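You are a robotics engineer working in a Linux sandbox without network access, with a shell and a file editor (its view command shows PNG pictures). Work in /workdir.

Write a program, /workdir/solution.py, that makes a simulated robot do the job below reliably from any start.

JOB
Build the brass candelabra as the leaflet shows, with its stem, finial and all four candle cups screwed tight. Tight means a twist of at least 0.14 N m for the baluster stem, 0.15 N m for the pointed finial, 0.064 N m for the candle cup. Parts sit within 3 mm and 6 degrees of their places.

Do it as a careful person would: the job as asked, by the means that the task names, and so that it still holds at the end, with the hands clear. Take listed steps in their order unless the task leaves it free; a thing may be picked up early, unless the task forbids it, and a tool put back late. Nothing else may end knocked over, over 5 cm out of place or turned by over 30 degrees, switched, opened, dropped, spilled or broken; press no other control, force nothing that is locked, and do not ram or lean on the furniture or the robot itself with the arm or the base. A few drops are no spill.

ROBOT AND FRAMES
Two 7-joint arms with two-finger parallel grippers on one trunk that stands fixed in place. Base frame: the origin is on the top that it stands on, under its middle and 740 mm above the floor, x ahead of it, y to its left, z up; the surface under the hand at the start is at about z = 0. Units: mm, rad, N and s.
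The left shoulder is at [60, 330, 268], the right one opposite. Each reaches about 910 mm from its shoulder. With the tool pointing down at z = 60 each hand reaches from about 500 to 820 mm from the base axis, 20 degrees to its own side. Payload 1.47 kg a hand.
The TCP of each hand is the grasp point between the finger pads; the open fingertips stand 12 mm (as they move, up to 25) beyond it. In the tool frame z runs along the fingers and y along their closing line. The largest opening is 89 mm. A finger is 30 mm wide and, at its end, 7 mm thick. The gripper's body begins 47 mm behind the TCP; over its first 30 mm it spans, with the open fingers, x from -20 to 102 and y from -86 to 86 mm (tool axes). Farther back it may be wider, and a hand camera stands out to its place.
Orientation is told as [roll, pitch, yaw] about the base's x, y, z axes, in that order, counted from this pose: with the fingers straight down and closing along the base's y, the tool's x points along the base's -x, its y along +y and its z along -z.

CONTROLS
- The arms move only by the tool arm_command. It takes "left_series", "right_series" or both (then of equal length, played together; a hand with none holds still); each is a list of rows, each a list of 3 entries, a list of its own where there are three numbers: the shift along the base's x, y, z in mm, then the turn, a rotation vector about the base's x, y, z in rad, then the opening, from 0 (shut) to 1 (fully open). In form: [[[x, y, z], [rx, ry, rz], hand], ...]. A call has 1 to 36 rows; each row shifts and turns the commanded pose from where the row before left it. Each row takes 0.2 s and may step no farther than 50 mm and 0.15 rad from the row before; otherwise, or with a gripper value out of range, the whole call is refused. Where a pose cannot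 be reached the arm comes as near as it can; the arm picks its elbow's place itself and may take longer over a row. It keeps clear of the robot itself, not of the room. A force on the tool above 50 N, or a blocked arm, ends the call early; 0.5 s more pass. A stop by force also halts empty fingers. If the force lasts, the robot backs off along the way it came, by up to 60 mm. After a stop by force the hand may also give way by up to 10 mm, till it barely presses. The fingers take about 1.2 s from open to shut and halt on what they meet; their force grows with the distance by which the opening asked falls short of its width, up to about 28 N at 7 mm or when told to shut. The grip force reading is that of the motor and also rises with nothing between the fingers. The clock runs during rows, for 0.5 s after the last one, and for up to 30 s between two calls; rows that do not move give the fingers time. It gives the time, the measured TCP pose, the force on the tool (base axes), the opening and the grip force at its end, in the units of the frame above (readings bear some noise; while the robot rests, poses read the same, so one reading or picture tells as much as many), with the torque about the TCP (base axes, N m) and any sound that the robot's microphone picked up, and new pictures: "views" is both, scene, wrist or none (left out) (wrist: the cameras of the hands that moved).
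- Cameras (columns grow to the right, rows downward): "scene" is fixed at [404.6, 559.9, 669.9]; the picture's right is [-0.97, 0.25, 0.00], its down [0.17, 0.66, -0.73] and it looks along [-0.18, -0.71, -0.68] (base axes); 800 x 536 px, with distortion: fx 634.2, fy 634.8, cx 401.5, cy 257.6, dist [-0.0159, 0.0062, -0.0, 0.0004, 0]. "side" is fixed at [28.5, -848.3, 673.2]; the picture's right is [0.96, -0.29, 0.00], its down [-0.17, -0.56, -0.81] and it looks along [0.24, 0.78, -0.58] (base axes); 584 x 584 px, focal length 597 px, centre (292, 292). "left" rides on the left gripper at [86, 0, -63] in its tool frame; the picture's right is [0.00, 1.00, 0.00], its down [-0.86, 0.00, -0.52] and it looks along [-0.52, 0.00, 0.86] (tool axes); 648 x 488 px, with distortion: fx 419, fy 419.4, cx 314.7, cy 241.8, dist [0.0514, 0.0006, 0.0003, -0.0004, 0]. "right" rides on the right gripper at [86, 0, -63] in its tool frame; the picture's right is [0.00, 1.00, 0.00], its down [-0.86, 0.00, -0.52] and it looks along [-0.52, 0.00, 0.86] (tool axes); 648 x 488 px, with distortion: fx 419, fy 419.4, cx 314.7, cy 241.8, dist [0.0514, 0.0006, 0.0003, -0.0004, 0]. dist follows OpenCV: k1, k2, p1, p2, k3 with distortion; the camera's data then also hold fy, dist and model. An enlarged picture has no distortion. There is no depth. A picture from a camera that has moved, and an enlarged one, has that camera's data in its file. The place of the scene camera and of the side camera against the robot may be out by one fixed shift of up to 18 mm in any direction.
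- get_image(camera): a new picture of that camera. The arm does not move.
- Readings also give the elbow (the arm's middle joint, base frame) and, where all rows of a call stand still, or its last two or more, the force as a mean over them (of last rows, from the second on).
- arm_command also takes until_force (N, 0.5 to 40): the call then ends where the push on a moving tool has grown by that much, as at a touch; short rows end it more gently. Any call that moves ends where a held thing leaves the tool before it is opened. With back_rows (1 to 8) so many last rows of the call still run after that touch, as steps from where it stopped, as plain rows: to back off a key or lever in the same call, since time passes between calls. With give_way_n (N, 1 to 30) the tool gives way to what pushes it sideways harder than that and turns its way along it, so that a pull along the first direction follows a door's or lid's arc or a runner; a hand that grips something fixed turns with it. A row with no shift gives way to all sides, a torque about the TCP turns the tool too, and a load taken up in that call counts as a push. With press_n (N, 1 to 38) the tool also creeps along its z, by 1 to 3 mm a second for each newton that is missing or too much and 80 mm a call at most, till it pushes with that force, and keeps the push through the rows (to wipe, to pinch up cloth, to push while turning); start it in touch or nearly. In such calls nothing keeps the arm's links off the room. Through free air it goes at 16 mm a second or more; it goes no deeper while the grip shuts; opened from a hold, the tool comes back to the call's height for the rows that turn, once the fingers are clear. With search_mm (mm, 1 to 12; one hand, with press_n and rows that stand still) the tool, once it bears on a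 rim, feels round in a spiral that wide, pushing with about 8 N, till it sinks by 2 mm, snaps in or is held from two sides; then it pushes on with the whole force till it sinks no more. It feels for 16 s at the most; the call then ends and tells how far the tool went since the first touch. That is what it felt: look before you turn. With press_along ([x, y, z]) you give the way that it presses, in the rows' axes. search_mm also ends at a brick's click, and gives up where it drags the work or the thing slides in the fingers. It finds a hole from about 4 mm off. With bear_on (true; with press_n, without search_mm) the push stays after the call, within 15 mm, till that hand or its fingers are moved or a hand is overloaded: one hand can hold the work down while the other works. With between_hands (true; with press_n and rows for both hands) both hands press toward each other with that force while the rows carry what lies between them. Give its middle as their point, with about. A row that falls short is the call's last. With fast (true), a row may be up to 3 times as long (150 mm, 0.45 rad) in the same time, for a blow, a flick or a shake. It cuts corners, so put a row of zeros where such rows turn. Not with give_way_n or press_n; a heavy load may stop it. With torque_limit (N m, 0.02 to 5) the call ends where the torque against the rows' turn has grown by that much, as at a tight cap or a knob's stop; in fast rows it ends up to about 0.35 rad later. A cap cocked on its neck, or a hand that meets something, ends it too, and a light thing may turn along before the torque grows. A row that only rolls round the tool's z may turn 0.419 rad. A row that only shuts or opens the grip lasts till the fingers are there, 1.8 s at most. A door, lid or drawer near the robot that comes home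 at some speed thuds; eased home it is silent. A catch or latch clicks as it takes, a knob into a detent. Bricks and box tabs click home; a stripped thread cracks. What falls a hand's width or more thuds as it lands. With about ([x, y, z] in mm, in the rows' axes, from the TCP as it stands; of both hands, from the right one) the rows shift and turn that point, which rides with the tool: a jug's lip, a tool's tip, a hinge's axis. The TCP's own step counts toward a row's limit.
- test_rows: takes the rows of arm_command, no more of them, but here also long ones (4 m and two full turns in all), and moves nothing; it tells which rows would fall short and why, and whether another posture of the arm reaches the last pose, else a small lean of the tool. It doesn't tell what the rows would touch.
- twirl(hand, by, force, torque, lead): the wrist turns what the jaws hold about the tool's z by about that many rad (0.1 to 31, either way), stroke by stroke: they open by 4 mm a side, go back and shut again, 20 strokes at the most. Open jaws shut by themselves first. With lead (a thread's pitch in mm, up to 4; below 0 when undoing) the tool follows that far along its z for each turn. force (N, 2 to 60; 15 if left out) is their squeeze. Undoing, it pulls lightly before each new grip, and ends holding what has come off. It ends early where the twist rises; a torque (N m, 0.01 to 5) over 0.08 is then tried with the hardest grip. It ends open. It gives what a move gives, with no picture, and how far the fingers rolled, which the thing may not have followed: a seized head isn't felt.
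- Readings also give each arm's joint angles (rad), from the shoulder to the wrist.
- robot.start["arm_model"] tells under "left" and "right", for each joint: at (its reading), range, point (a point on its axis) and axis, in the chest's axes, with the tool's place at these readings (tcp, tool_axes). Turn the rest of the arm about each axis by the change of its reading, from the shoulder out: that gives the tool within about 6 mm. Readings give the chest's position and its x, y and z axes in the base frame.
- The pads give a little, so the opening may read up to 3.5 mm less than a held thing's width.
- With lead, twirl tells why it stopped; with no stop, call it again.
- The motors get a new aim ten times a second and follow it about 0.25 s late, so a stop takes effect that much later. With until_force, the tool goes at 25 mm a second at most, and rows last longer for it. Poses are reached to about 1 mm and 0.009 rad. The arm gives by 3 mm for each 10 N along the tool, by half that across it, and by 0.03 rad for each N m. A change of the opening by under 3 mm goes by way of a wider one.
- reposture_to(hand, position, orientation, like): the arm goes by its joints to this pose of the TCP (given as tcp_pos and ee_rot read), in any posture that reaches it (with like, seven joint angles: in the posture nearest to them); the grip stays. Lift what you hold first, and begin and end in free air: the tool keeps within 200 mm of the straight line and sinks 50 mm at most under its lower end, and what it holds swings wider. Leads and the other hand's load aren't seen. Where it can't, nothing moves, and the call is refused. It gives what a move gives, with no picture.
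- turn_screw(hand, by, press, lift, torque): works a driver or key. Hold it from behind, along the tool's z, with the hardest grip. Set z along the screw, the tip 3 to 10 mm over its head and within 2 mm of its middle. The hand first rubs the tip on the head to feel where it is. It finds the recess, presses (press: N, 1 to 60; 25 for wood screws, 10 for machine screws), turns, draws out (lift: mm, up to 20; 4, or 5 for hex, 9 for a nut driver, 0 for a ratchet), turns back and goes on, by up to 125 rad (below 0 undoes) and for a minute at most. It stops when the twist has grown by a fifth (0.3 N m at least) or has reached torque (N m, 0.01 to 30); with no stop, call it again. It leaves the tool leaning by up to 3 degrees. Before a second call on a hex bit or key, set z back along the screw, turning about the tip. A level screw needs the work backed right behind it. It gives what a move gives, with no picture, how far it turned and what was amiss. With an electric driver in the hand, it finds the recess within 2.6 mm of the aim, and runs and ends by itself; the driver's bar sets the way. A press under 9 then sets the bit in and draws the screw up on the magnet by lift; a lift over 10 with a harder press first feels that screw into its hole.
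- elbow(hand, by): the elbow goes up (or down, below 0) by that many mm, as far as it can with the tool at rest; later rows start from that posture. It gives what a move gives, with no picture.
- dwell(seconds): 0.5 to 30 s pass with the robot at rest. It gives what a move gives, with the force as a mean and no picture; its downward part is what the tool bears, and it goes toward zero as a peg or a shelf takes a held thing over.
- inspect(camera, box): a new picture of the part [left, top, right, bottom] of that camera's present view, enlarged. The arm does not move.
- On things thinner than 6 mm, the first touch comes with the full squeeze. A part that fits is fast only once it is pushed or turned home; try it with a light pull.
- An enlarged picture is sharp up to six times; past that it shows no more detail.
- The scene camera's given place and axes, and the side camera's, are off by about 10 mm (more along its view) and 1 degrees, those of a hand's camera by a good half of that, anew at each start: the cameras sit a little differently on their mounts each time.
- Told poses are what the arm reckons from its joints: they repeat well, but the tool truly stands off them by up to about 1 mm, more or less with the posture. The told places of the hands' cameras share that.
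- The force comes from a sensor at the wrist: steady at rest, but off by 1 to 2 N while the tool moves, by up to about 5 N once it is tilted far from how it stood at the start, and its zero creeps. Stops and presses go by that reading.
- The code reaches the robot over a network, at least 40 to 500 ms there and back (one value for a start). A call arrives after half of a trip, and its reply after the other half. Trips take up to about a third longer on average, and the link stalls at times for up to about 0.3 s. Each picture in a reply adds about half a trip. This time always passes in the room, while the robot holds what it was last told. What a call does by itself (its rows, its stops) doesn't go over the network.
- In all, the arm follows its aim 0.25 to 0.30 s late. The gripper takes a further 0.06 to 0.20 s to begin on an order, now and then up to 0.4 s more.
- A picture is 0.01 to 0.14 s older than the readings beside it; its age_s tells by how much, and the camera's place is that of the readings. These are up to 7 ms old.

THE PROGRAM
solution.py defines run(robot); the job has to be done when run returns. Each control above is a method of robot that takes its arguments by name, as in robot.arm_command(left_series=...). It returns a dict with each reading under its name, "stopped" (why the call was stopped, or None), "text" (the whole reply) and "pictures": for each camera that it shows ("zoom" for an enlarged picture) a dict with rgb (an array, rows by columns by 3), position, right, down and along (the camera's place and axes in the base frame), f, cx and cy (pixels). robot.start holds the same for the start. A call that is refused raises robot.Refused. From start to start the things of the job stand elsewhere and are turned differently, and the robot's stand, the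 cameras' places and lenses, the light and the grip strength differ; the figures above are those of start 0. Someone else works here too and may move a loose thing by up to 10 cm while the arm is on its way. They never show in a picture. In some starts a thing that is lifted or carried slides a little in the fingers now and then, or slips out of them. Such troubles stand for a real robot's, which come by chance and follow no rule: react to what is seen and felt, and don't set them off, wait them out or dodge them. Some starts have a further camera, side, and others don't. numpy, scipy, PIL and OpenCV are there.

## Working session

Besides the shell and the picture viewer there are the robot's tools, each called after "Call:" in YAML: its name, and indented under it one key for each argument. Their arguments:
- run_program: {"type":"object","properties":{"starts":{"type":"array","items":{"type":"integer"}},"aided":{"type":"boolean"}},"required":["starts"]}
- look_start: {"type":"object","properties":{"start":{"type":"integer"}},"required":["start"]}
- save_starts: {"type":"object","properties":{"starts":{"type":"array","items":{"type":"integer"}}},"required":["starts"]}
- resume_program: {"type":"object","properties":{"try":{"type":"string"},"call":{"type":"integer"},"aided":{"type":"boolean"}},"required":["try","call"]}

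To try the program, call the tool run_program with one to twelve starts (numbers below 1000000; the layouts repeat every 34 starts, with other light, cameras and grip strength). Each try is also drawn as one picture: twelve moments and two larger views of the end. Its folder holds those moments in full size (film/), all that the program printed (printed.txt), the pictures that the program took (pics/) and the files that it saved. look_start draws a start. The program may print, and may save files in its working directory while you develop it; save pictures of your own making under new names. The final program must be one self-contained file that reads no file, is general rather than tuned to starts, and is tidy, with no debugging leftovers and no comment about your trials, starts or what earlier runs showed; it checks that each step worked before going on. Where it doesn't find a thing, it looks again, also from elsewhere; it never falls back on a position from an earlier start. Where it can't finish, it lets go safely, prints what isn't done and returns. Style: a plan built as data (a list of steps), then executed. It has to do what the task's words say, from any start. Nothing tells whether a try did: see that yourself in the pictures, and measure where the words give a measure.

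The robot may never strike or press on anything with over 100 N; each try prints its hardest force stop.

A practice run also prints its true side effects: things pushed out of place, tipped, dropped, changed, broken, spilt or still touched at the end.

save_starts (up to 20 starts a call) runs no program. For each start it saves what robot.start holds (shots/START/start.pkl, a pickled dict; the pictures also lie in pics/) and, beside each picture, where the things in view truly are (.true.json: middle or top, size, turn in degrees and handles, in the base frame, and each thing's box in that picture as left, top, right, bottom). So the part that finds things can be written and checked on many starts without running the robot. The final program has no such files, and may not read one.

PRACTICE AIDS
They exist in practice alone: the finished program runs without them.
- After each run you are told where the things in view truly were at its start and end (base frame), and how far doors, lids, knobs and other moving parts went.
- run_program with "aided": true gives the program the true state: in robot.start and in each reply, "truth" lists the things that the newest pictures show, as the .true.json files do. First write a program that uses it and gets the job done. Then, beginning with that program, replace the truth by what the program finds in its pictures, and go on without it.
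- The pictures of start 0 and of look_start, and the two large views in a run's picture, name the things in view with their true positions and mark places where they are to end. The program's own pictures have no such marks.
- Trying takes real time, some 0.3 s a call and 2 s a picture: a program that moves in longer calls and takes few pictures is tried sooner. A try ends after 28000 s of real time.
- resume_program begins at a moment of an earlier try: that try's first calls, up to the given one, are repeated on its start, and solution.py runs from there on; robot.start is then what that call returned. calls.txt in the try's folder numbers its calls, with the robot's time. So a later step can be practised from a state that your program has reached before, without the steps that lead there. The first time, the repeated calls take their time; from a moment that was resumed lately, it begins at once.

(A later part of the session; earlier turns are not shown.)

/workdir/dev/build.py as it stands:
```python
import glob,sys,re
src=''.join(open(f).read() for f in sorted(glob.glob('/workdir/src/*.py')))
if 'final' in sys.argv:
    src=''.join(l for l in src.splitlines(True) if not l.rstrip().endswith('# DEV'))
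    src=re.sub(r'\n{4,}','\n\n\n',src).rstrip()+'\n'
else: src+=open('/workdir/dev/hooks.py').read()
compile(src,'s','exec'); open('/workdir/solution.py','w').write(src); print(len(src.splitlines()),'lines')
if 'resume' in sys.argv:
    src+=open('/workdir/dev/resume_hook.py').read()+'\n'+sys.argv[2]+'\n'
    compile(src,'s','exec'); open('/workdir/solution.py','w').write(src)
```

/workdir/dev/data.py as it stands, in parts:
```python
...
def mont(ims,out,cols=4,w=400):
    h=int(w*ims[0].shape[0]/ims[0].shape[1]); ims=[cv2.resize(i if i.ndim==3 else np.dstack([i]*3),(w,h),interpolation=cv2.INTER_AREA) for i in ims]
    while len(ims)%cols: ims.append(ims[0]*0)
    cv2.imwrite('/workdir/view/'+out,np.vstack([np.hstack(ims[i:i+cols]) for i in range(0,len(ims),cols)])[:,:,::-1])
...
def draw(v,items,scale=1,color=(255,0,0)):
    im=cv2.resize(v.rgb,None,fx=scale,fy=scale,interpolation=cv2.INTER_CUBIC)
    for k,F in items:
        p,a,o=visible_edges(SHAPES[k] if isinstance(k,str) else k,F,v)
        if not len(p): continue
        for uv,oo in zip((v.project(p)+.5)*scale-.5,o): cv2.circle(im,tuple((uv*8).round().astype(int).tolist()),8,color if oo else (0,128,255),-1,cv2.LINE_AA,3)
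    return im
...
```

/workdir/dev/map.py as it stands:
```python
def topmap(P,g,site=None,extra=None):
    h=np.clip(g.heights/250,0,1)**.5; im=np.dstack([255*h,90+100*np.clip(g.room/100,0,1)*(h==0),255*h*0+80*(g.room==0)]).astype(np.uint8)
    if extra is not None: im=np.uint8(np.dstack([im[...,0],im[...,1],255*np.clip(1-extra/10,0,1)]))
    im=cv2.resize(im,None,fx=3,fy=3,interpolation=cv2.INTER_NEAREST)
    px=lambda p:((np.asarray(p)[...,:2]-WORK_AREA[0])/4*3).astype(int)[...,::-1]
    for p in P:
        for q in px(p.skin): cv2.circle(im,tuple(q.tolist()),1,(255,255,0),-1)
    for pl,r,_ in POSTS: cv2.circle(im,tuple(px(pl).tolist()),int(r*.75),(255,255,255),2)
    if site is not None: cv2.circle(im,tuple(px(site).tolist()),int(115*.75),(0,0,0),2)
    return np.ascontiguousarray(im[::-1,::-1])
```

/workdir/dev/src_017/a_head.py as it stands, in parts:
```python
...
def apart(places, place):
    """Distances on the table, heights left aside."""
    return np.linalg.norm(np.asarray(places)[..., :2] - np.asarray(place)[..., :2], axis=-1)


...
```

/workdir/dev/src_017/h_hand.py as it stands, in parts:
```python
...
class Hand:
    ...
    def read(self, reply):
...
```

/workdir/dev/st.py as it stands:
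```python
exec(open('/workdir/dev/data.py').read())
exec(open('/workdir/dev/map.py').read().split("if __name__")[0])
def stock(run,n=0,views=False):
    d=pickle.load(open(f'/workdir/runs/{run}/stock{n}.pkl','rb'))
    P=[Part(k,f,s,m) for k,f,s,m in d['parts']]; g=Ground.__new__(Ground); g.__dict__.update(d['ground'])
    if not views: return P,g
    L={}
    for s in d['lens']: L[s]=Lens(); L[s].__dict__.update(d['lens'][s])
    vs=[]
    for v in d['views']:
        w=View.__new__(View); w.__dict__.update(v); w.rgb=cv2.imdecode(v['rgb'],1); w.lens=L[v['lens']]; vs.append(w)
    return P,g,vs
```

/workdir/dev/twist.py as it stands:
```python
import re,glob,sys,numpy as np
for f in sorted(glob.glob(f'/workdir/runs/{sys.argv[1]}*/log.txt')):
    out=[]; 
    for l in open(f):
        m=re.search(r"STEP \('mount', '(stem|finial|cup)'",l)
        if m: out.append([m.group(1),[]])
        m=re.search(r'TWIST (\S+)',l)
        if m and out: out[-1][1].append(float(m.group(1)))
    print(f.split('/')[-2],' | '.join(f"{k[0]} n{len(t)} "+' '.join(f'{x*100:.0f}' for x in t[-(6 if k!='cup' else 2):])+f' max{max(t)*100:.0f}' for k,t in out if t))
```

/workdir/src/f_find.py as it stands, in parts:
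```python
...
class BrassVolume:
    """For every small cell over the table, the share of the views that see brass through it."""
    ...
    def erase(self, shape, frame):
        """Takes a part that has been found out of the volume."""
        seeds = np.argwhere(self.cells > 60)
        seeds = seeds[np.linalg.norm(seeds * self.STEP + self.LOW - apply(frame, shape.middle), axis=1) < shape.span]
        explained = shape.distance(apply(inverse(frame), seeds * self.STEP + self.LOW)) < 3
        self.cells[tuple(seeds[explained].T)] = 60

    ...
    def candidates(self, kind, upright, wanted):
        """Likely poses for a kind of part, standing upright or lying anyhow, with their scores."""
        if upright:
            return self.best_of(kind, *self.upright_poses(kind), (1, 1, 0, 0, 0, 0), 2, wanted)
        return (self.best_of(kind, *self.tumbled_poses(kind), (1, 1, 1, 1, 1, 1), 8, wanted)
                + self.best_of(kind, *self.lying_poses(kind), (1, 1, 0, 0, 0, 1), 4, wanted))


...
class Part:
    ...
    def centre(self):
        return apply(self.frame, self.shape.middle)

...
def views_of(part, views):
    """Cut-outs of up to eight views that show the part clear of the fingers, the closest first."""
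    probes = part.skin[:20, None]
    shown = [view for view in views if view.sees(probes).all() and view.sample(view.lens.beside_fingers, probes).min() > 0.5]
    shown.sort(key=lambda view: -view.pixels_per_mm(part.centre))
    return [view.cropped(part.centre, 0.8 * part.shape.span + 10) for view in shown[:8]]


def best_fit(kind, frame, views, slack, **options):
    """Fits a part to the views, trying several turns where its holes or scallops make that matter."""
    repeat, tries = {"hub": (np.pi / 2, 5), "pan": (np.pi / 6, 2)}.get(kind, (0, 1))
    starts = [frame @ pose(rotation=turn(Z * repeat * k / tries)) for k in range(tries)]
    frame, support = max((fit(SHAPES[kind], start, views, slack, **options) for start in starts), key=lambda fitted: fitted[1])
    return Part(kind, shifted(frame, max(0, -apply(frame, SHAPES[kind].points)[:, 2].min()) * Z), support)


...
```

```bash
cd /workdir && cat > dev/t_arm2.py <<'E'
exec(open('/workdir/dev/st.py').read())
import sys,time
for run,n,pt in [('014_start145',0,(167,211)),('014_start159',0,(164,254)),('012_start110',1,(213,368))]:
    P,g,vs=stock(run,n,True); V=BrassVolume(vs); old=min(P,key=lambda p:apart(p.centre,pt))
    for p in P:
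        if p is not old: V.erase(p.shape,p.frame)
    d=lambda p:(p.centre.round().tolist(),round(p.tilt,2),round(p.support,2))
    print(run,d(old),'refit',d(best_fit('arm',old.frame,views_of(old,vs),(2,2,3,5,5,5),reach=(4,2),play=0.6)))
    for sc,f in V.candidates('arm',False,4):
        c=Part('arm',f)
        if apart(c.centre,pt)<20: print('  ',round(sc,2),d(c),d(best_fit('arm',f,views_of(c,vs),(2,2,3,5,5,5),reach=(4,2),play=0.6)))
    if n==0 and pt[0]==167: mont([draw(v,[('arm',old.frame)]) if 0 else v.rgb for v in views_of(old,vs)],'a.png',4,250)
E
python3 dev/t_arm2.py
```

```text
014_start145 ([167.0, 211.0, 8.0], 1.43, 0.19) refit ([167.0, 211.0, 8.0], 1.45, 0.18)
   0.35 ([168.0, 211.0, 6.0], 1.4, 0.0) ([167.0, 211.0, 11.0], 1.34, 0.16)
   0.32 ([169.0, 210.0, 8.0], 1.47, 0.0) ([167.0, 211.0, 8.0], 1.45, 0.17)
014_start159 ([164.0, 254.0, 8.0], 1.44, 0.22) refit ([164.0, 254.0, 8.0], 1.44, 0.2)
   0.39 ([165.0, 252.0, 5.0], 1.42, 0.0) ([164.0, 254.0, 11.0], 1.32, 0.16)
   0.35 ([167.0, 252.0, 8.0], 1.47, 0.0) ([164.0, 254.0, 11.0], 1.32, 0.16)
012_start110 ([213.0, 368.0, 8.0], 1.43, 0.2) refit ([213.0, 368.0, 8.0], 1.43, 0.18)
   0.34 ([214.0, 368.0, 6.0], 1.39, 0.0) ([213.0, 368.0, 11.0], 1.33, 0.16)
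   0.3 ([215.0, 367.0, 8.0], 1.47, 0.0) ([214.0, 368.0, 11.0], 1.33, 0.16)
```

View /workdir/view/a.png

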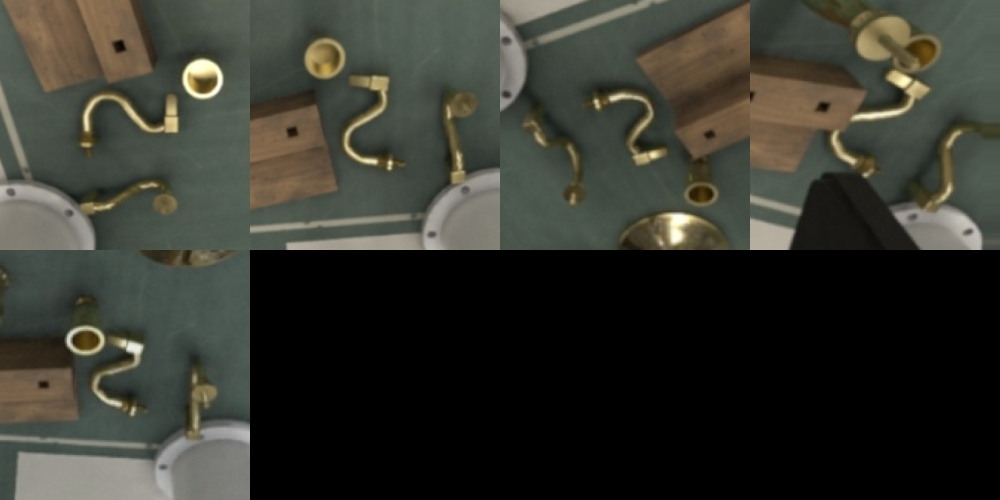

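```bash
cd /workdir && ls && wc -l src/* solution.py && python3 dev/build.py && python3 -c "import ast;ast.parse(open('solution.py').read())" && ls runs 2>/dev/null | tail -5
```

```text
dev
pics
runs
shots
solution.py
src
start0
view
    89 src/a_head.py
    88 src/b_shapes.py
    78 src/c_kin.py
   166 src/d_view.py
    82 src/e_fit.py
   210 src/f_find.py
    63 src/g_ground.py
   178 src/h_hand.py
   297 src/i_plan.py
   208 src/j_bench.py
   287 src/k_handle.py
   367 src/l_build.py
  2154 solution.py
  4267 total
2154 lines
017_start75
017_start78
017_start85
018_start78
019_start78
```

Call:
run_program:
  starts: [206,209,219,220,222,226,228,230,231,236,217,214]

```text
start 206: the program ran to its end; ended at 2106 s after 1249 calls; force stops 0; side effects: none; picture: runs/020_start206/film.png
truly, at the start (base frame, mm): candelabra foot middle [159.0, 109.0, 24.0], turned -105.0 degrees; arm hub middle [445.0, -91.0, 9.0], turned -161.0 degrees; scroll arm middle [501.0, 387.0, 28.0], turned -165.0 degrees; drip pan middle [253.0, -85.0, 21.0], turned -86.0 degrees; scroll arm middle [172.0, 423.0, 28.0], turned 13.0 degrees; drip pan middle [258.0, -165.0, 21.0], turned -86.0 degrees; scroll arm middle [185.0, 250.0, 28.0], turned -63.0 degrees; drip pan middle [333.0, -80.0, 21.0], turned -86.0 degrees; scroll arm middle [447.0, 316.0, 28.0], turned -85.0 degrees; drip pan middle [338.0, -160.0, 21.0], turned -86.0 degrees; baluster stem middle [363.0, 61.0, 68.0], turned 26.0 degrees; pointed finial middle [542.0, -213.0, 34.0], turned -118.0 degrees; candle cup middle [170.0, -127.0, 21.0], turned 96.0 degrees; candle cup middle [496.0, 152.0, 21.0], turned -104.0 degrees; candle cup middle [417.0, 187.0, 21.0], turned 71.0 degrees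; candle cup middle [398.0, 126.0, 21.0], turned 79.0 degrees
truly, at the end (base frame, mm): candelabra foot middle [237.0, 114.0, 24.0], turned -109.0 degrees; arm hub middle [238.0, 113.0, 148.0], turned 158.0 degrees; scroll arm middle [259.0, 167.0, 167.0], turned 68.0 degrees; drip pan middle [202.0, 28.0, 189.0], turned -142.0 degrees; scroll arm middle [216.0, 60.0, 167.0], turned -112.0 degrees; drip pan middle [273.0, 198.0, 189.0], turned -37.0 degrees; scroll arm middle [185.0, 135.0, 167.0], turned 158.0 degrees; drip pan middle [322.0, 79.0, 189.0], turned -113.0 degrees; scroll arm middle [291.0, 92.0, 167.0], turned -22.0 degrees; drip pan middle [153.0, 148.0, 189.0], turned -97.0 degrees; baluster stem middle [237.0, 114.0, 102.0], turned 154.0 degrees; pointed finial middle [237.0, 114.0, 191.0], turned 15.0 degrees; candle cup middle [272.0, 199.0, 206.0], turned 42.0 degrees; candle cup middle [152.0, 148.0, 206.0], turned -65.0 degrees; candle cup middle [203.0, 28.0, 206.0], turned 156.0 degrees; candle cup middle [323.0, 79.0, 206.0], turned 100.0 degrees
mount('arm', 1): the arm is no longer where it was
mount('arm', 3): the arm is no longer where it was
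mount('cup', 3): the fingers did not shut on the cup
mount('cup', 3): the right hand did not get there (out of reach)
mount('cup', 4): the cup is no longer where it was
The candelabra is built.

start 209: the program ran to its end; ended at 2259 s after 1246 calls; force stops 0; side effects: none; picture: runs/020_start209/film.png
truly, at the start (base frame, mm): candelabra foot middle [192.0, 41.0, 24.0], turned -107.0 degrees; arm hub middle [464.0, 35.0, 9.0], turned -35.0 degrees; scroll arm middle [216.0, -88.0, 28.0], turned 157.0 degrees; drip pan middle [211.0, -234.0, 21.0], turned -74.0 degrees; scroll arm middle [190.0, 245.0, 28.0], turned -121.0 degrees; drip pan middle [233.0, -311.0, 21.0], turned -74.0 degrees; scroll arm middle [379.0, 7.0, 28.0], turned 120.0 degrees; drip pan middle [287.0, -211.0, 21.0], turned -74.0 degrees; scroll arm middle [411.0, 124.0, 28.0], turned -174.0 degrees; drip pan middle [310.0, -288.0, 21.0], turned -74.0 degrees; baluster stem middle [477.0, 174.0, 68.0], turned 11.0 degrees; pointed finial middle [417.0, -173.0, 34.0], turned 104.0 degrees; candle cup middle [297.0, 21.0, 21.0], turned -7.0 degrees; candle cup middle [419.0, -66.0, 21.0], turned -99.0 degrees; candle cup middle [361.0, -138.0, 21.0], turned 97.0 degrees; candle cup middle [480.0, -127.0, 21.0], turned 95.0 degrees
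truly, at the end (base frame, mm): candelabra foot middle [260.0, 79.0, 24.0], turned -107.0 degrees; arm hub middle [261.0, 79.0, 148.0], turned 150.0 degrees; scroll arm middle [290.0, 129.0, 167.0], turned 60.0 degrees; drip pan middle [307.0, 159.0, 189.0], turned 116.0 degrees; scroll arm middle [211.0, 107.0, 167.0], turned 150.0 degrees; drip pan middle [182.0, 123.0, 189.0], turned -115.0 degrees; scroll arm middle [233.0, 29.0, 167.0], turned -120.0 degrees; drip pan middle [216.0, -2.0, 189.0], turned -90.0 degrees; scroll arm middle [311.0, 50.0, 167.0], turned -30.0 degrees; drip pan middle [340.0, 32.0, 189.0], turned -59.0 degrees; baluster stem middle [260.0, 79.0, 102.0], turned -21.0 degrees; pointed finial middle [260.0, 79.0, 191.0], turned 125.0 degrees; candle cup middle [181.0, 125.0, 206.0], turned 119.0 degrees; candle cup middle [307.0, 159.0, 206.0], turned 174.0 degrees; candle cup middle [215.0, -1.0, 206.0], turned 28.0 degrees; candle cup middle [341.0, 32.0, 206.0], turned 13.0 degrees
clear_site(): the fingers did not shut on the cup
clear_site(): the cup is no longer where it was
mount('stem', 1): the stem has slipped out of the fingers
mount('hub', 1): the hub has slipped out of the fingers
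mount('arm', 2): the hand met something on its way to the arm
mount('arm', 4): the hand met something on its way to the arm
The candelabra is built.

start 219: the program ran to its end; ended at 2048 s after 1238 calls; force stops 0; side effects: none; picture: runs/020_start219/film.png
truly, at the start (base frame, mm): candelabra foot middle [305.0, 104.0, 24.0], turned 87.0 degrees; arm hub middle [364.0, 240.0, 9.0], turned 97.0 degrees; scroll arm middle [196.0, 333.0, 12.0], turned -154.0 degrees; drip pan middle [146.0, -98.0, 21.0], turned -67.0 degrees; scroll arm middle [319.0, 430.0, 28.0], turned -138.0 degrees; drip pan middle [177.0, -171.0, 21.0], turned -67.0 degrees; scroll arm middle [433.0, 150.0, 28.0], turned -45.0 degrees; drip pan middle [220.0, -67.0, 21.0], turned -67.0 degrees; scroll arm middle [183.0, 105.0, 28.0], turned 130.0 degrees; drip pan middle [251.0, -141.0, 21.0], turned -67.0 degrees; baluster stem middle [474.0, 407.0, 68.0], turned -57.0 degrees; pointed finial middle [431.0, 244.0, 34.0], turned -28.0 degrees; candle cup middle [155.0, 34.0, 21.0], turned -138.0 degrees; candle cup middle [518.0, -182.0, 21.0], turned 0.0 degrees; candle cup middle [436.0, 41.0, 21.0], turned 104.0 degrees; candle cup middle [332.0, -75.0, 21.0], turned 174.0 degrees
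truly, at the end (base frame, mm): candelabra foot middle [305.0, 104.0, 24.0], turned 87.0 degrees; arm hub middle [305.0, 104.0, 148.0], turned -39.0 degrees; scroll arm middle [349.0, 68.0, 167.0], turned -39.0 degrees; drip pan middle [247.0, 33.0, 189.0], turned 79.0 degrees; scroll arm middle [260.0, 141.0, 167.0], turned 141.0 degrees; drip pan middle [363.0, 176.0, 189.0], turned 139.0 degrees; scroll arm middle [268.0, 60.0, 167.0], turned -129.0 degrees; drip pan middle [376.0, 47.0, 189.0], turned 157.0 degrees; scroll arm middle [341.0, 149.0, 167.0], turned 51.0 degrees; drip pan middle [234.0, 162.0, 189.0], turned -115.0 degrees; baluster stem middle [305.0, 104.0, 102.0], turned -28.0 degrees; pointed finial middle [305.0, 104.0, 191.0], turned 77.0 degrees; candle cup middle [246.0, 33.0, 206.0], turned -31.0 degrees; candle cup middle [233.0, 163.0, 206.0], turned -46.0 degrees; candle cup middle [363.0, 176.0, 206.0], turned 83.0 degrees; candle cup middle [376.0, 46.0, 206.0], turned -67.0 degrees
mount('hub', 1): the hub has slipped out of the fingers
mount('arm', 2): the arm is no longer where it was
mount('cup', 3): the fingers did not shut on the cup
mount('cup', 4): the cup is no longer where it was
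The candelabra is built.

start 220: the program ran to its end; ended at 1804 s after 1029 calls; force stops 0; side effects: none; picture: runs/020_start220/film.png
truly, at the start (base frame, mm): candelabra foot middle [311.0, -30.0, 24.0], turned -105.0 degrees; arm hub middle [488.0, -60.0, 9.0], turned -107.0 degrees; scroll arm middle [175.0, 82.0, 28.0], turned -5.0 degrees; drip pan middle [167.0, -233.0, 21.0], turned -83.0 degrees; scroll arm middle [269.0, -139.0, 28.0], turned -22.0 degrees; drip pan middle [177.0, -313.0, 21.0], turned -83.0 degrees; scroll arm middle [469.0, 22.0, 28.0], turned 90.0 degrees; drip pan middle [247.0, -224.0, 21.0], turned -83.0 degrees; scroll arm middle [201.0, 269.0, 28.0], turned -87.0 degrees; drip pan middle [256.0, -303.0, 21.0], turned -83.0 degrees; baluster stem middle [479.0, 205.0, 68.0], turned 139.0 degrees; pointed finial middle [154.0, 16.0, 34.0], turned 32.0 degrees; candle cup middle [404.0, -178.0, 21.0], turned 16.0 degrees; candle cup middle [457.0, -190.0, 21.0], turned 168.0 degrees; candle cup middle [451.0, -366.0, 21.0], turned -26.0 degrees; candle cup middle [398.0, -327.0, 21.0], turned -8.0 degrees
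truly, at the end (base frame, mm): candelabra foot middle [312.0, -31.0, 24.0], turned -110.0 degrees; arm hub middle [312.0, -31.0, 148.0], turned -33.0 degrees; scroll arm middle [264.0, 0.0, 167.0], turned 147.0 degrees; drip pan middle [261.0, -108.0, 189.0], turned 178.0 degrees; scroll arm middle [360.0, -63.0, 167.0], turned -33.0 degrees; drip pan middle [390.0, -82.0, 189.0], turned -136.0 degrees; scroll arm middle [343.0, 17.0, 167.0], turned 57.0 degrees; drip pan middle [235.0, 18.0, 189.0], turned 117.0 degrees; scroll arm middle [280.0, -79.0, 167.0], turned -123.0 degrees; drip pan middle [362.0, 45.0, 189.0], turned 116.0 degrees; baluster stem middle [312.0, -31.0, 102.0], turned -89.0 degrees; pointed finial middle [312.0, -31.0, 191.0], turned 6.0 degrees; candle cup middle [261.0, -109.0, 206.0], turned 165.0 degrees; candle cup middle [234.0, 19.0, 206.0], turned -36.0 degrees; candle cup middle [362.0, 46.0, 206.0], turned -179.0 degrees; candle cup middle [389.0, -82.0, 206.0], turned 37.0 degrees
mount('arm', 3): the arm is no longer where it was
The candelabra is built.

start 222: the program ran to its end; ended at 1719 s after 965 calls; force stops 0; side effects: none; picture: runs/020_start222/film.png
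truly, at the start (base frame, mm): candelabra foot middle [264.0, 35.0, 24.0], turned -100.0 degrees; arm hub middle [383.0, 84.0, 9.0], turned 75.0 degrees; scroll arm middle [422.0, 218.0, 28.0], turned -95.0 degrees; drip pan middle [214.0, -182.0, 21.0], turned -99.0 degrees; scroll arm middle [106.0, 221.0, 28.0], turned 11.0 degrees; drip pan middle [201.0, -261.0, 21.0], turned -99.0 degrees; scroll arm middle [441.0, -4.0, 28.0], turned -170.0 degrees; drip pan middle [293.0, -195.0, 21.0], turned -99.0 degrees; scroll arm middle [420.0, 314.0, 28.0], turned -24.0 degrees; drip pan middle [280.0, -274.0, 21.0], turned -99.0 degrees; baluster stem middle [157.0, 1.0, 68.0], turned -111.0 degrees; pointed finial middle [362.0, -195.0, 34.0], turned -7.0 degrees; candle cup middle [471.0, -275.0, 21.0], turned 152.0 degrees; candle cup middle [367.0, -249.0, 21.0], turned 33.0 degrees; candle cup middle [342.0, -90.0, 21.0], turned -63.0 degrees; candle cup middle [418.0, -132.0, 21.0], turned 38.0 degrees
truly, at the end (base frame, mm): candelabra foot middle [264.0, 36.0, 24.0], turned -100.0 degrees; arm hub middle [264.0, 37.0, 148.0], turned 45.0 degrees; scroll arm middle [223.0, -4.0, 167.0], turned -135.0 degrees; drip pan middle [329.0, -28.0, 189.0], turned 179.0 degrees; scroll arm middle [305.0, 77.0, 167.0], turned 44.0 degrees; drip pan middle [329.0, 100.0, 189.0], turned 74.0 degrees; scroll arm middle [304.0, -4.0, 167.0], turned -45.0 degrees; drip pan middle [198.0, -28.0, 189.0], turned -16.0 degrees; scroll arm middle [223.0, 78.0, 167.0], turned 135.0 degrees; drip pan middle [200.0, 101.0, 189.0], turned -106.0 degrees; baluster stem middle [264.0, 36.0, 102.0], turned 163.0 degrees; pointed finial middle [264.0, 36.0, 191.0], turned -57.0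 degrees; candle cup middle [199.0, 102.0, 206.0], turned 35.0 degrees; candle cup middle [329.0, -29.0, 206.0], turned -88.0 degrees; candle cup middle [330.0, 101.0, 206.0], turned 121.0 degrees; candle cup middle [198.0, -28.0, 206.0], turned 10.0 degrees
The candelabra is built.

start 226: the program ran to its end; ended at 1595 s after 1022 calls; force stops 0; side effects: none; picture: runs/020_start226/film.png
truly, at the start (base frame, mm): candelabra foot middle [396.0, 34.0, 24.0], turned -166.0 degrees; arm hub middle [485.0, -225.0, 9.0], turned 16.0 degrees; scroll arm middle [343.0, 163.0, 28.0], turned 18.0 degrees; drip pan middle [183.0, -190.0, 21.0], turned -73.0 degrees; scroll arm middle [227.0, 280.0, 12.0], turned -110.0 degrees; drip pan middle [206.0, -266.0, 21.0], turned -73.0 degrees; scroll arm middle [389.0, 286.0, 28.0], turned 164.0 degrees; drip pan middle [260.0, -167.0, 21.0], turned -73.0 degrees; scroll arm middle [272.0, -66.0, 28.0], turned -1.0 degrees; drip pan middle [282.0, -243.0, 21.0], turned -73.0 degrees; baluster stem middle [383.0, -200.0, 68.0], turned -56.0 degrees; pointed finial middle [580.0, -280.0, 34.0], turned -177.0 degrees; candle cup middle [250.0, 34.0, 21.0], turned -64.0 degrees; candle cup middle [185.0, 19.0, 21.0], turned 154.0 degrees; candle cup middle [174.0, -60.0, 21.0], turned 21.0 degrees; candle cup middle [427.0, -144.0, 21.0], turned -168.0 degrees
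truly, at the end (base frame, mm): candelabra foot middle [396.0, 35.0, 24.0], turned -169.0 degrees; arm hub middle [397.0, 34.0, 148.0], turned -155.0 degrees; scroll arm middle [345.0, 10.0, 167.0], turned -155.0 degrees; drip pan middle [315.0, -5.0, 189.0], turned -35.0 degrees; scroll arm middle [373.0, 86.0, 167.0], turned 115.0 degrees; drip pan middle [357.0, 117.0, 189.0], turned -20.0 degrees; scroll arm middle [421.0, -18.0, 167.0], turned -65.0 degrees; drip pan middle [436.0, -49.0, 189.0], turned 160.0 degrees; scroll arm middle [449.0, 59.0, 167.0], turned 25.0 degrees; drip pan middle [480.0, 74.0, 189.0], turned 55.0 degrees; baluster stem middle [396.0, 35.0, 102.0], turned 119.0 degrees; pointed finial middle [396.0, 35.0, 191.0], turned -142.0 degrees; candle cup middle [436.0, -49.0, 206.0], turned -111.0 degrees; candle cup middle [358.0, 118.0, 206.0], turned -46.0 degrees; candle cup middle [313.0, -4.0, 206.0], turned 55.0 degrees; candle cup middle [480.0, 74.0, 206.0], turned 75.0 degrees
clear_site(): the fingers did not shut on the cup
clear_site(): the cup is no longer where it was
The candelabra is built.

start 228: the program ran to its end; ended at 1430 s after 939 calls; force stops 0; side effects: none; picture: runs/020_start228/film.png
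truly, at the start (base frame, mm): candelabra foot middle [324.0, 32.0, 24.0], turned -90.0 degrees; arm hub middle [139.0, 73.0, 9.0], turned 179.0 degrees; scroll arm middle [149.0, 7.0, 28.0], turned 36.0 degrees; drip pan middle [161.0, -145.0, 21.0], turned -114.0 degrees; scroll arm middle [208.0, 304.0, 10.0], turned 142.0 degrees; drip pan middle [129.0, -218.0, 21.0], turned -114.0 degrees; scroll arm middle [476.0, 304.0, 28.0], turned 65.0 degrees; drip pan middle [235.0, -178.0, 21.0], turned -114.0 degrees; scroll arm middle [327.0, 312.0, 36.0], turned -172.0 degrees; drip pan middle [202.0, -251.0, 21.0], turned -114.0 degrees; baluster stem middle [461.0, -59.0, 68.0], turned 137.0 degrees; pointed finial middle [396.0, 161.0, 34.0], turned 43.0 degrees; candle cup middle [456.0, -132.0, 21.0], turned 83.0 degrees; candle cup middle [433.0, -241.0, 21.0], turned -119.0 degrees; candle cup middle [427.0, 76.0, 21.0], turned -78.0 degrees; candle cup middle [346.0, -140.0, 21.0], turned -30.0 degrees
truly, at the end (base frame, mm): candelabra foot middle [325.0, 32.0, 24.0], turned -96.0 degrees; arm hub middle [325.0, 33.0, 148.0], turned -47.0 degrees; scroll arm middle [283.0, -6.0, 167.0], turned -138.0 degrees; drip pan middle [257.0, -29.0, 189.0], turned -18.0 degrees; scroll arm middle [364.0, -10.0, 167.0], turned -47.0 degrees; drip pan middle [387.0, -36.0, 189.0], turned 178.0 degrees; scroll arm middle [368.0, 71.0, 167.0], turned 43.0 degrees; drip pan middle [393.0, 95.0, 189.0], turned 179.0 degrees; scroll arm middle [286.0, 75.0, 167.0], turned 133.0 degrees; drip pan middle [264.0, 100.0, 189.0], turned 43.0 degrees; baluster stem middle [325.0, 32.0, 102.0], turned -135.0 degrees; pointed finial middle [325.0, 32.0, 191.0], turned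 -112.0 degrees; candle cup middle [393.0, 95.0, 206.0], turned 132.0 degrees; candle cup middle [388.0, -35.0, 206.0], turned 142.0 degrees; candle cup middle [257.0, -29.0, 206.0], turned -48.0 degrees; candle cup middle [263.0, 100.0, 206.0], turned -60.0 degrees
The candelabra is built.

start 230: the program ran to its end; ended at 1491 s after 948 calls; force stops 0; side effects: none; picture: runs/020_start230/film.png
truly, at the start (base frame, mm): candelabra foot middle [219.0, 30.0, 24.0], turned 169.0 degrees; arm hub middle [456.0, 158.0, 9.0], turned 170.0 degrees; scroll arm middle [510.0, 106.0, 8.0], turned -107.0 degrees; drip pan middle [225.0, -98.0, 21.0], turned -90.0 degrees; scroll arm middle [268.0, 183.0, 28.0], turned 47.0 degrees; drip pan middle [225.0, -178.0, 21.0], turned -90.0 degrees; scroll arm middle [301.0, 381.0, 28.0], turned 21.0 degrees; drip pan middle [305.0, -98.0, 21.0], turned -90.0 degrees; scroll arm middle [170.0, 155.0, 28.0], turned 162.0 degrees; drip pan middle [305.0, -178.0, 21.0], turned -90.0 degrees; baluster stem middle [489.0, 238.0, 68.0], turned -7.0 degrees; pointed finial middle [429.0, -138.0, 34.0], turned 150.0 degrees; candle cup middle [120.0, -90.0, 21.0], turned -135.0 degrees; candle cup middle [483.0, -72.0, 21.0], turned -31.0 degrees; candle cup middle [330.0, -3.0, 21.0], turned 119.0 degrees; candle cup middle [376.0, -218.0, 21.0], turned -153.0 degrees
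truly, at the end (base frame, mm): candelabra foot middle [354.0, 76.0, 24.0], turned 171.0 degrees; arm hub middle [354.0, 76.0, 148.0], turned 56.0 degrees; scroll arm middle [322.0, 29.0, 167.0], turned -124.0 degrees; drip pan middle [430.0, 24.0, 189.0], turned -124.0 degrees; scroll arm middle [307.0, 108.0, 167.0], turned 146.0 degrees; drip pan middle [278.0, 128.0, 189.0], turned 42.0 degrees; scroll arm middle [387.0, 124.0, 167.0], turned 56.0 degrees; drip pan middle [303.0, 1.0, 189.0], turned 132.0 degrees; scroll arm middle [402.0, 44.0, 167.0], turned -34.0 degrees; drip pan middle [406.0, 152.0, 189.0], turned 55.0 degrees; baluster stem middle [354.0, 76.0, 102.0], turned 163.0 degrees; pointed finial middle [354.0, 76.0, 191.0], turned 51.0 degrees; candle cup middle [278.0, 128.0, 206.0], turned -164.0 degrees; candle cup middle [303.0, 0.0, 206.0], turned 90.0 degrees; candle cup middle [431.0, 24.0, 206.0], turned -72.0 degrees; candle cup middle [406.0, 153.0, 206.0], turned -77.0 degrees
The candelabra is built.

start 231: the program ran to its end; ended at 1657 s after 1066 calls; force stops 0; side effects: none; picture: runs/020_start231/film.png
truly, at the start (base frame, mm): candelabra foot middle [204.0, -35.0, 24.0], turned 172.0 degrees; arm hub middle [396.0, -214.0, 9.0], turned -113.0 degrees; scroll arm middle [259.0, 296.0, 12.0], turned -25.0 degrees; drip pan middle [211.0, -169.0, 21.0], turned -87.0 degrees; scroll arm middle [177.0, 232.0, 28.0], turned 69.0 degrees; drip pan middle [215.0, -248.0, 21.0], turned -87.0 degrees; scroll arm middle [476.0, 294.0, 28.0], turned 117.0 degrees; drip pan middle [291.0, -165.0, 21.0], turned -87.0 degrees; scroll arm middle [188.0, 95.0, 28.0], turned -162.0 degrees; drip pan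 middle [295.0, -245.0, 21.0], turned -87.0 degrees; baluster stem middle [427.0, 147.0, 68.0], turned -81.0 degrees; pointed finial middle [441.0, 38.0, 34.0], turned 131.0 degrees; candle cup middle [359.0, 133.0, 21.0], turned 132.0 degrees; candle cup middle [342.0, -92.0, 21.0], turned -152.0 degrees; candle cup middle [517.0, -263.0, 21.0], turned 14.0 degrees; candle cup middle [322.0, -38.0, 21.0], turned -98.0 degrees
truly, at the end (base frame, mm): candelabra foot middle [321.0, 122.0, 24.0], turned -180.0 degrees; arm hub middle [322.0, 122.0, 148.0], turned -155.0 degrees; scroll arm middle [297.0, 174.0, 167.0], turned 115.0 degrees; drip pan middle [406.0, 161.0, 189.0], turned -155.0 degrees; scroll arm middle [346.0, 70.0, 167.0], turned -65.0 degrees; drip pan middle [282.0, 205.0, 189.0], turned -125.0 degrees; scroll arm middle [270.0, 97.0, 167.0], turned -155.0 degrees; drip pan middle [361.0, 39.0, 189.0], turned -124.0 degrees; scroll arm middle [373.0, 147.0, 167.0], turned 25.0 degrees; drip pan middle [239.0, 82.0, 189.0], turned -95.0 degrees; baluster stem middle [321.0, 122.0, 102.0], turned -92.0 degrees; pointed finial middle [321.0, 122.0, 191.0], turned 16.0 degrees; candle cup middle [405.0, 162.0, 206.0], turned -96.0 degrees; candle cup middle [238.0, 82.0, 206.0], turned -141.0 degrees; candle cup middle [282.0, 205.0, 206.0], turned 52.0 degrees; candle cup middle [361.0, 39.0, 206.0], turned -75.0 degrees
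mount('hub', 1): the fingers did not shut on the hub
mount('hub', 1): the hub is no longer where it was
The candelabra is built.

start 236: the program ran to its end; ended at 1895 s after 1189 calls; force stops 0; side effects: none; picture: runs/020_start236/film.png
truly, at the start (base frame, mm): candelabra foot middle [312.0, 93.0, 24.0], turned -2.0 degrees; arm hub middle [256.0, 235.0, 9.0], turned -169.0 degrees; scroll arm middle [301.0, 417.0, 28.0], turned -7.0 degrees; drip pan middle [170.0, -67.0, 21.0], turned -84.0 degrees; scroll arm middle [131.0, 231.0, 28.0], turned -6.0 degrees; drip pan middle [179.0, -147.0, 21.0], turned -84.0 degrees; scroll arm middle [156.0, 59.0, 28.0], turned -89.0 degrees; drip pan middle [249.0, -58.0, 21.0], turned -84.0 degrees; scroll arm middle [159.0, 419.0, 28.0], turned -131.0 degrees; drip pan middle [258.0, -138.0, 21.0], turned -84.0 degrees; baluster stem middle [417.0, 173.0, 68.0], turned -56.0 degrees; pointed finial middle [488.0, 196.0, 34.0], turned 63.0 degrees; candle cup middle [331.0, 239.0, 21.0], turned -43.0 degrees; candle cup middle [477.0, -131.0, 21.0], turned 70.0 degrees; candle cup middle [492.0, 64.0, 21.0], turned -134.0 degrees; candle cup middle [430.0, 51.0, 21.0], turned -130.0 degrees
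truly, at the end (base frame, mm): candelabra foot middle [312.0, 93.0, 24.0], turned -3.0 degrees; arm hub middle [311.0, 93.0, 148.0], turned 116.0 degrees; scroll arm middle [362.0, 119.0, 167.0], turned 26.0 degrees; drip pan middle [394.0, 134.0, 189.0], turned 175.0 degrees; scroll arm middle [260.0, 67.0, 167.0], turned -154.0 degrees; drip pan middle [271.0, 175.0, 189.0], turned -34.0 degrees; scroll arm middle [285.0, 145.0, 167.0], turned 116.0 degrees; drip pan middle [353.0, 11.0, 189.0], turned -18.0 degrees; scroll arm middle [337.0, 42.0, 167.0], turned -64.0 degrees; drip pan middle [230.0, 52.0, 189.0], turned 26.0 degrees; baluster stem middle [312.0, 93.0, 102.0], turned 37.0 degrees; pointed finial middle [312.0, 93.0, 191.0], turned 114.0 degrees; candle cup middle [270.0, 176.0, 206.0], turned 43.0 degrees; candle cup middle [229.0, 52.0, 206.0], turned -110.0 degrees; candle cup middle [352.0, 11.0, 206.0], turned 107.0 degrees; candle cup middle [394.0, 134.0, 206.0], turned -68.0 degrees
clear_site(): the fingers did not shut on the cup
clear_site(): the cup is no longer where it was
mount('arm', 4): the arm is no longer where it was
The candelabra is built.

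start 217: the program ran to its end; ended at 2034 s after 1114 calls; force stops 0; side effects: none; picture: runs/020_start217/film.png
truly, at the start (base frame, mm): candelabra foot middle [332.0, 80.0, 24.0], turned -89.0 degrees; arm hub middle [482.0, 79.0, 9.0], turned -74.0 degrees; scroll arm middle [354.0, -102.0, 28.0], turned -180.0 degrees; drip pan middle [245.0, -206.0, 21.0], turned -85.0 degrees; scroll arm middle [195.0, 89.0, 28.0], turned 71.0 degrees; drip pan middle [252.0, -286.0, 21.0], turned -85.0 degrees; scroll arm middle [152.0, 238.0, 28.0], turned -25.0 degrees; drip pan middle [324.0, -199.0, 21.0], turned -85.0 degrees; scroll arm middle [343.0, 315.0, 28.0], turned -10.0 degrees; drip pan middle [331.0, -278.0, 21.0], turned -85.0 degrees; baluster stem middle [501.0, 159.0, 68.0], turned -105.0 degrees; pointed finial middle [329.0, -53.0, 34.0], turned 130.0 degrees; candle cup middle [134.0, -217.0, 21.0], turned -22.0 degrees; candle cup middle [231.0, -105.0, 21.0], turned 44.0 degrees; candle cup middle [472.0, -314.0, 21.0], turned -133.0 degrees; candle cup middle [455.0, -136.0, 21.0], turned 117.0 degrees
truly, at the end (base frame, mm): candelabra foot middle [333.0, 80.0, 24.0], turned -90.0 degrees; arm hub middle [333.0, 80.0, 148.0], turned 29.0 degrees; scroll arm middle [383.0, 108.0, 167.0], turned 29.0 degrees; drip pan middle [253.0, 35.0, 189.0], turned -105.0 degrees; scroll arm middle [282.0, 52.0, 167.0], turned -151.0 degrees; drip pan middle [290.0, 160.0, 189.0], turned 34.0 degrees; scroll arm middle [360.0, 30.0, 167.0], turned -61.0 degrees; drip pan middle [413.0, 124.0, 189.0], turned 74.0 degrees; scroll arm middle [305.0, 130.0, 167.0], turned 119.0 degrees; drip pan middle [377.0, -1.0,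 189.0], turned -31.0 degrees; baluster stem middle [333.0, 80.0, 102.0], turned -119.0 degrees; pointed finial middle [333.0, 80.0, 191.0], turned -175.0 degrees; candle cup middle [252.0, 36.0, 206.0], turned -96.0 degrees; candle cup middle [377.0, -1.0, 206.0], turned 79.0 degrees; candle cup middle [288.0, 161.0, 206.0], turned -126.0 degrees; candle cup middle [414.0, 124.0, 206.0], turned -16.0 degrees
mount('arm', 4): the arm is no longer where it was
mount('cup', 2): the fingers did not shut on the cup
mount('cup', 4): the cup is no longer where it was
The candelabra is built.

start 214: the program ran to its end; ended at 1840 s after 1033 calls; force stops 0; side effects: none; picture: runs/020_start214/film.png
truly, at the start (base frame, mm): candelabra foot middle [234.0, 281.0, 24.0], turned 161.0 degrees; arm hub middle [427.0, 287.0, 9.0], turned 17.0 degrees; scroll arm middle [117.0, 562.0, 28.0], turned 36.0 degrees; drip pan middle [204.0, 101.0, 21.0], turned -82.0 degrees; scroll arm middle [125.0, 439.0, 28.0], turned -30.0 degrees; drip pan middle [215.0, 21.0, 21.0], turned -82.0 degrees; scroll arm middle [378.0, 278.0, 12.0], turned -59.0 degrees; drip pan middle [283.0, 111.0, 21.0], turned -82.0 degrees; scroll arm middle [284.0, 477.0, 36.0], turned -18.0 degrees; drip pan middle [294.0, 32.0, 21.0], turned -82.0 degrees; baluster stem middle [462.0, 548.0, 68.0], turned 24.0 degrees; pointed finial middle [471.0, 197.0, 34.0], turned 40.0 degrees; candle cup middle [446.0, 83.0, 21.0], turned 179.0 degrees; candle cup middle [358.0, 43.0, 21.0], turned 175.0 degrees; candle cup middle [509.0, 38.0, 21.0], turned -152.0 degrees; candle cup middle [594.0, 47.0, 21.0], turned 87.0 degrees
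truly, at the end (base frame, mm): candelabra foot middle [429.0, 412.0, 24.0], turned 161.0 degrees; arm hub middle [430.0, 412.0, 148.0], turned -140.0 degrees; scroll arm middle [473.0, 449.0, 167.0], turned 40.0 degrees; drip pan middle [360.0, 353.0, 189.0], turned 26.0 degrees; scroll arm middle [467.0, 368.0, 167.0], turned -50.0 degrees; drip pan middle [371.0, 481.0, 189.0], turned -80.0 degrees; scroll arm middle [393.0, 456.0, 167.0], turned 130.0 degrees; drip pan middle [489.0, 342.0, 189.0], turned -125.0 degrees; scroll arm middle [386.0, 375.0, 167.0], turned -140.0 degrees; drip pan middle [500.0, 471.0, 189.0], turned 129.0 degrees; baluster stem middle [429.0, 412.0, 102.0], turned 5.0 degrees; pointed finial middle [429.0, 412.0, 191.0], turned -74.0 degrees; candle cup middle [489.0, 341.0, 206.0], turned -21.0 degrees; candle cup middle [359.0, 352.0, 206.0], turned 53.0 degrees; candle cup middle [500.0, 471.0, 206.0], turned -126.0 degrees; candle cup middle [370.0, 482.0, 206.0], turned 60.0 degrees
mount('cup', 2): the fingers did not shut on the cup
mount('cup', 4): the cup is no longer where it was
The candelabra is built.
```

```bash
cd /workdir && python3 dev/twist.py 020 2>&1 | tail -40; for r in runs/020_*; do echo == $r; grep -a -i "hardest" $r/printed.txt | head -2; grep -a "SETBACK\|TOO NEAR" $r/log.txt | cut -c1-150 | head -12; done
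```

```text
020_start206 s n8 14 14 22 23 23 23 max23 | f n26 17 18 22 21 21 20 max22 | c n2 19 20 max20 | c n2 14 14 max14 | c n2 12 13 max13 | c n3 12 12 max12
020_start209 s n7 13 14 23 25 23 32 max32 | f n18 15 19 21 21 23 20 max23 | c n5 13 13 max13 | c n2 16 15 max16 | c n8 13 13 max13 | c n2 11 12 max12
020_start214 s n6 18 15 10 20 24 25 max25 | f n13 18 19 21 20 23 23 max23 | c n6 11 11 max12 | c n7 11 12 max12 | c n2 11 13 max13 | c n10 22 20 max22
020_start217 s n8 18 16 18 18 24 33 max33 | f n9 19 19 25 21 22 24 max25 | c n4 14 14 max14 | c n2 11 11 max11 | c n5 11 12 max12 | c n3 13 13 max13
020_start219 s n4 19 21 20 20 max21 | f n16 19 18 21 22 23 25 max25 | c n3 11 12 max12 | c n4 12 12 max12 | c n6 11 11 max11 | c n5 12 11 max12
020_start220 s n9 19 14 21 18 25 26 max26 | f n10 18 18 21 22 22 24 max24 | c n7 11 28 max28 | c n7 11 12 max12 | c n11 12 11 max12 | c n8 12 11 max12
020_start222 s n7 16 11 17 23 24 27 max27 | f n20 18 20 15 17 17 13 max20 | c n7 12 12 max12 | c n11 12 17 max17 | c n13 12 11 max12 | c n4 11 14 max14
020_start226 s n8 14 12 20 23 24 24 max24 | f n11 21 19 21 21 23 22 max23 | c n6 13 13 max13 | c n2 11 12 max12 | c n9 18 19 max19 | c n2 12 12 max12
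020_start228 s n2 24 24 max24 | f n7 18 14 21 22 22 20 max22 | c n10 22 23 max23 | c n3 11 11 max11 | c n2 18 17 max18 | c n2 13 12 max13
020_start230 s n4 23 23 24 19 max24 | f n7 17 18 20 24 23 23 max24 | c n3 12 14 max14 | c n5 12 12 max12 | c n4 12 12 max12 | c n2 11 12 max12
020_start231 s n6 16 18 19 20 21 24 max24 | f n39 17 19 21 21 21 20 max25 | c n2 13 13 max13 | c n2 11 11 max11 | c n8 18 17 max18 | c n6 11 11 max11
020_start236 s n6 17 15 21 21 21 21 max21 | f n13 13 18 20 23 21 22 max23 | c n3 11 12 max12 | c n8 11 11 max11 | c n4 12 11 max12 | c n5 12 12 max12
== runs/020_start206
[687s c383 r1122] SETBACK mount ('arm', 1) the arm is no longer where it was
[1029s c589 r1739] SETBACK mount ('arm', 3) the arm is no longer where it was
[1732s c1032 r3032] SETBACK mount ('cup', 3) the fingers did not shut on the cup
[1834s c1088 r3242] SETBACK mount ('cup', 3) the right hand did not get there (out of reach)
[1867s c1112 r3290] SETBACK mount ('cup', 4) the cup is no longer where it was
== runs/020_start209
[177s c93 r413] SETBACK clear_site () the fingers did not shut on the cup
[190s c102 r430] SETBACK clear_site () the cup is no longer where it was
[433s c238 r745] SETBACK mount ('stem', 1) the stem has slipped out of the fingers
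[730s c399 r1081] SETBACK mount ('hub', 1) the hub has slipped out of the fingers
[1206s c656 r1861] SETBACK mount ('arm', 2) the hand met something on its way to the arm
[1411s c771 r2193] SETBACK mount ('arm', 4) the hand met something on its way to the arm
== runs/020_start214
[1311s c732 r2238] SETBACK mount ('cup', 2) the fingers did not shut on the cup
[1553s c872 r2775] SETBACK mount ('cup', 4) the cup is no longer where it was
== runs/020_start217
[786s c424 r1268] SETBACK mount ('arm', 4) the arm is no longer where it was
[1459s c804 r2548] SETBACK mount ('cup', 2) the fingers did not shut on the cup
[1778s c977 r3191] SETBACK mount ('cup', 4) the cup is no longer where it was
== runs/020_start219
[377s c212 r723] SETBACK mount ('hub', 1) the hub has slipped out of the fingers
[859s c491 r1421] SETBACK mount ('arm', 2) the arm is no longer where it was
[1651s c996 r3044] SETBACK mount ('cup', 3) the fingers did not shut on the cup
[1772s c1072 r3332] SETBACK mount ('cup', 4) the cup is no longer where it was
== runs/020_start220
[759s c417 r1182] SETBACK mount ('arm', 3) the arm is no longer where it was
== runs/020_start222
== runs/020_start226
[155s c94 r377] SETBACK clear_site () the fingers did not shut on the cup
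[165s c103 r394] SETBACK clear_site () the cup is no longer where it was
== runs/020_start228
== runs/020_start230
== runs/020_start231
[338s c206 r655] SETBACK mount ('hub', 1) the fingers did not shut on the hub
[347s c215 r667] SETBACK mount ('hub', 1) the hub is no longer where it was
== runs/020_start236
[156s c93 r390] SETBACK clear_site () the fingers did not shut on the cup
[198s c125 r448] SETBACK clear_site () the cup is no longer where it was
[1002s c615 r1683] SETBACK mount ('arm', 4) the arm is no longer where it was
```

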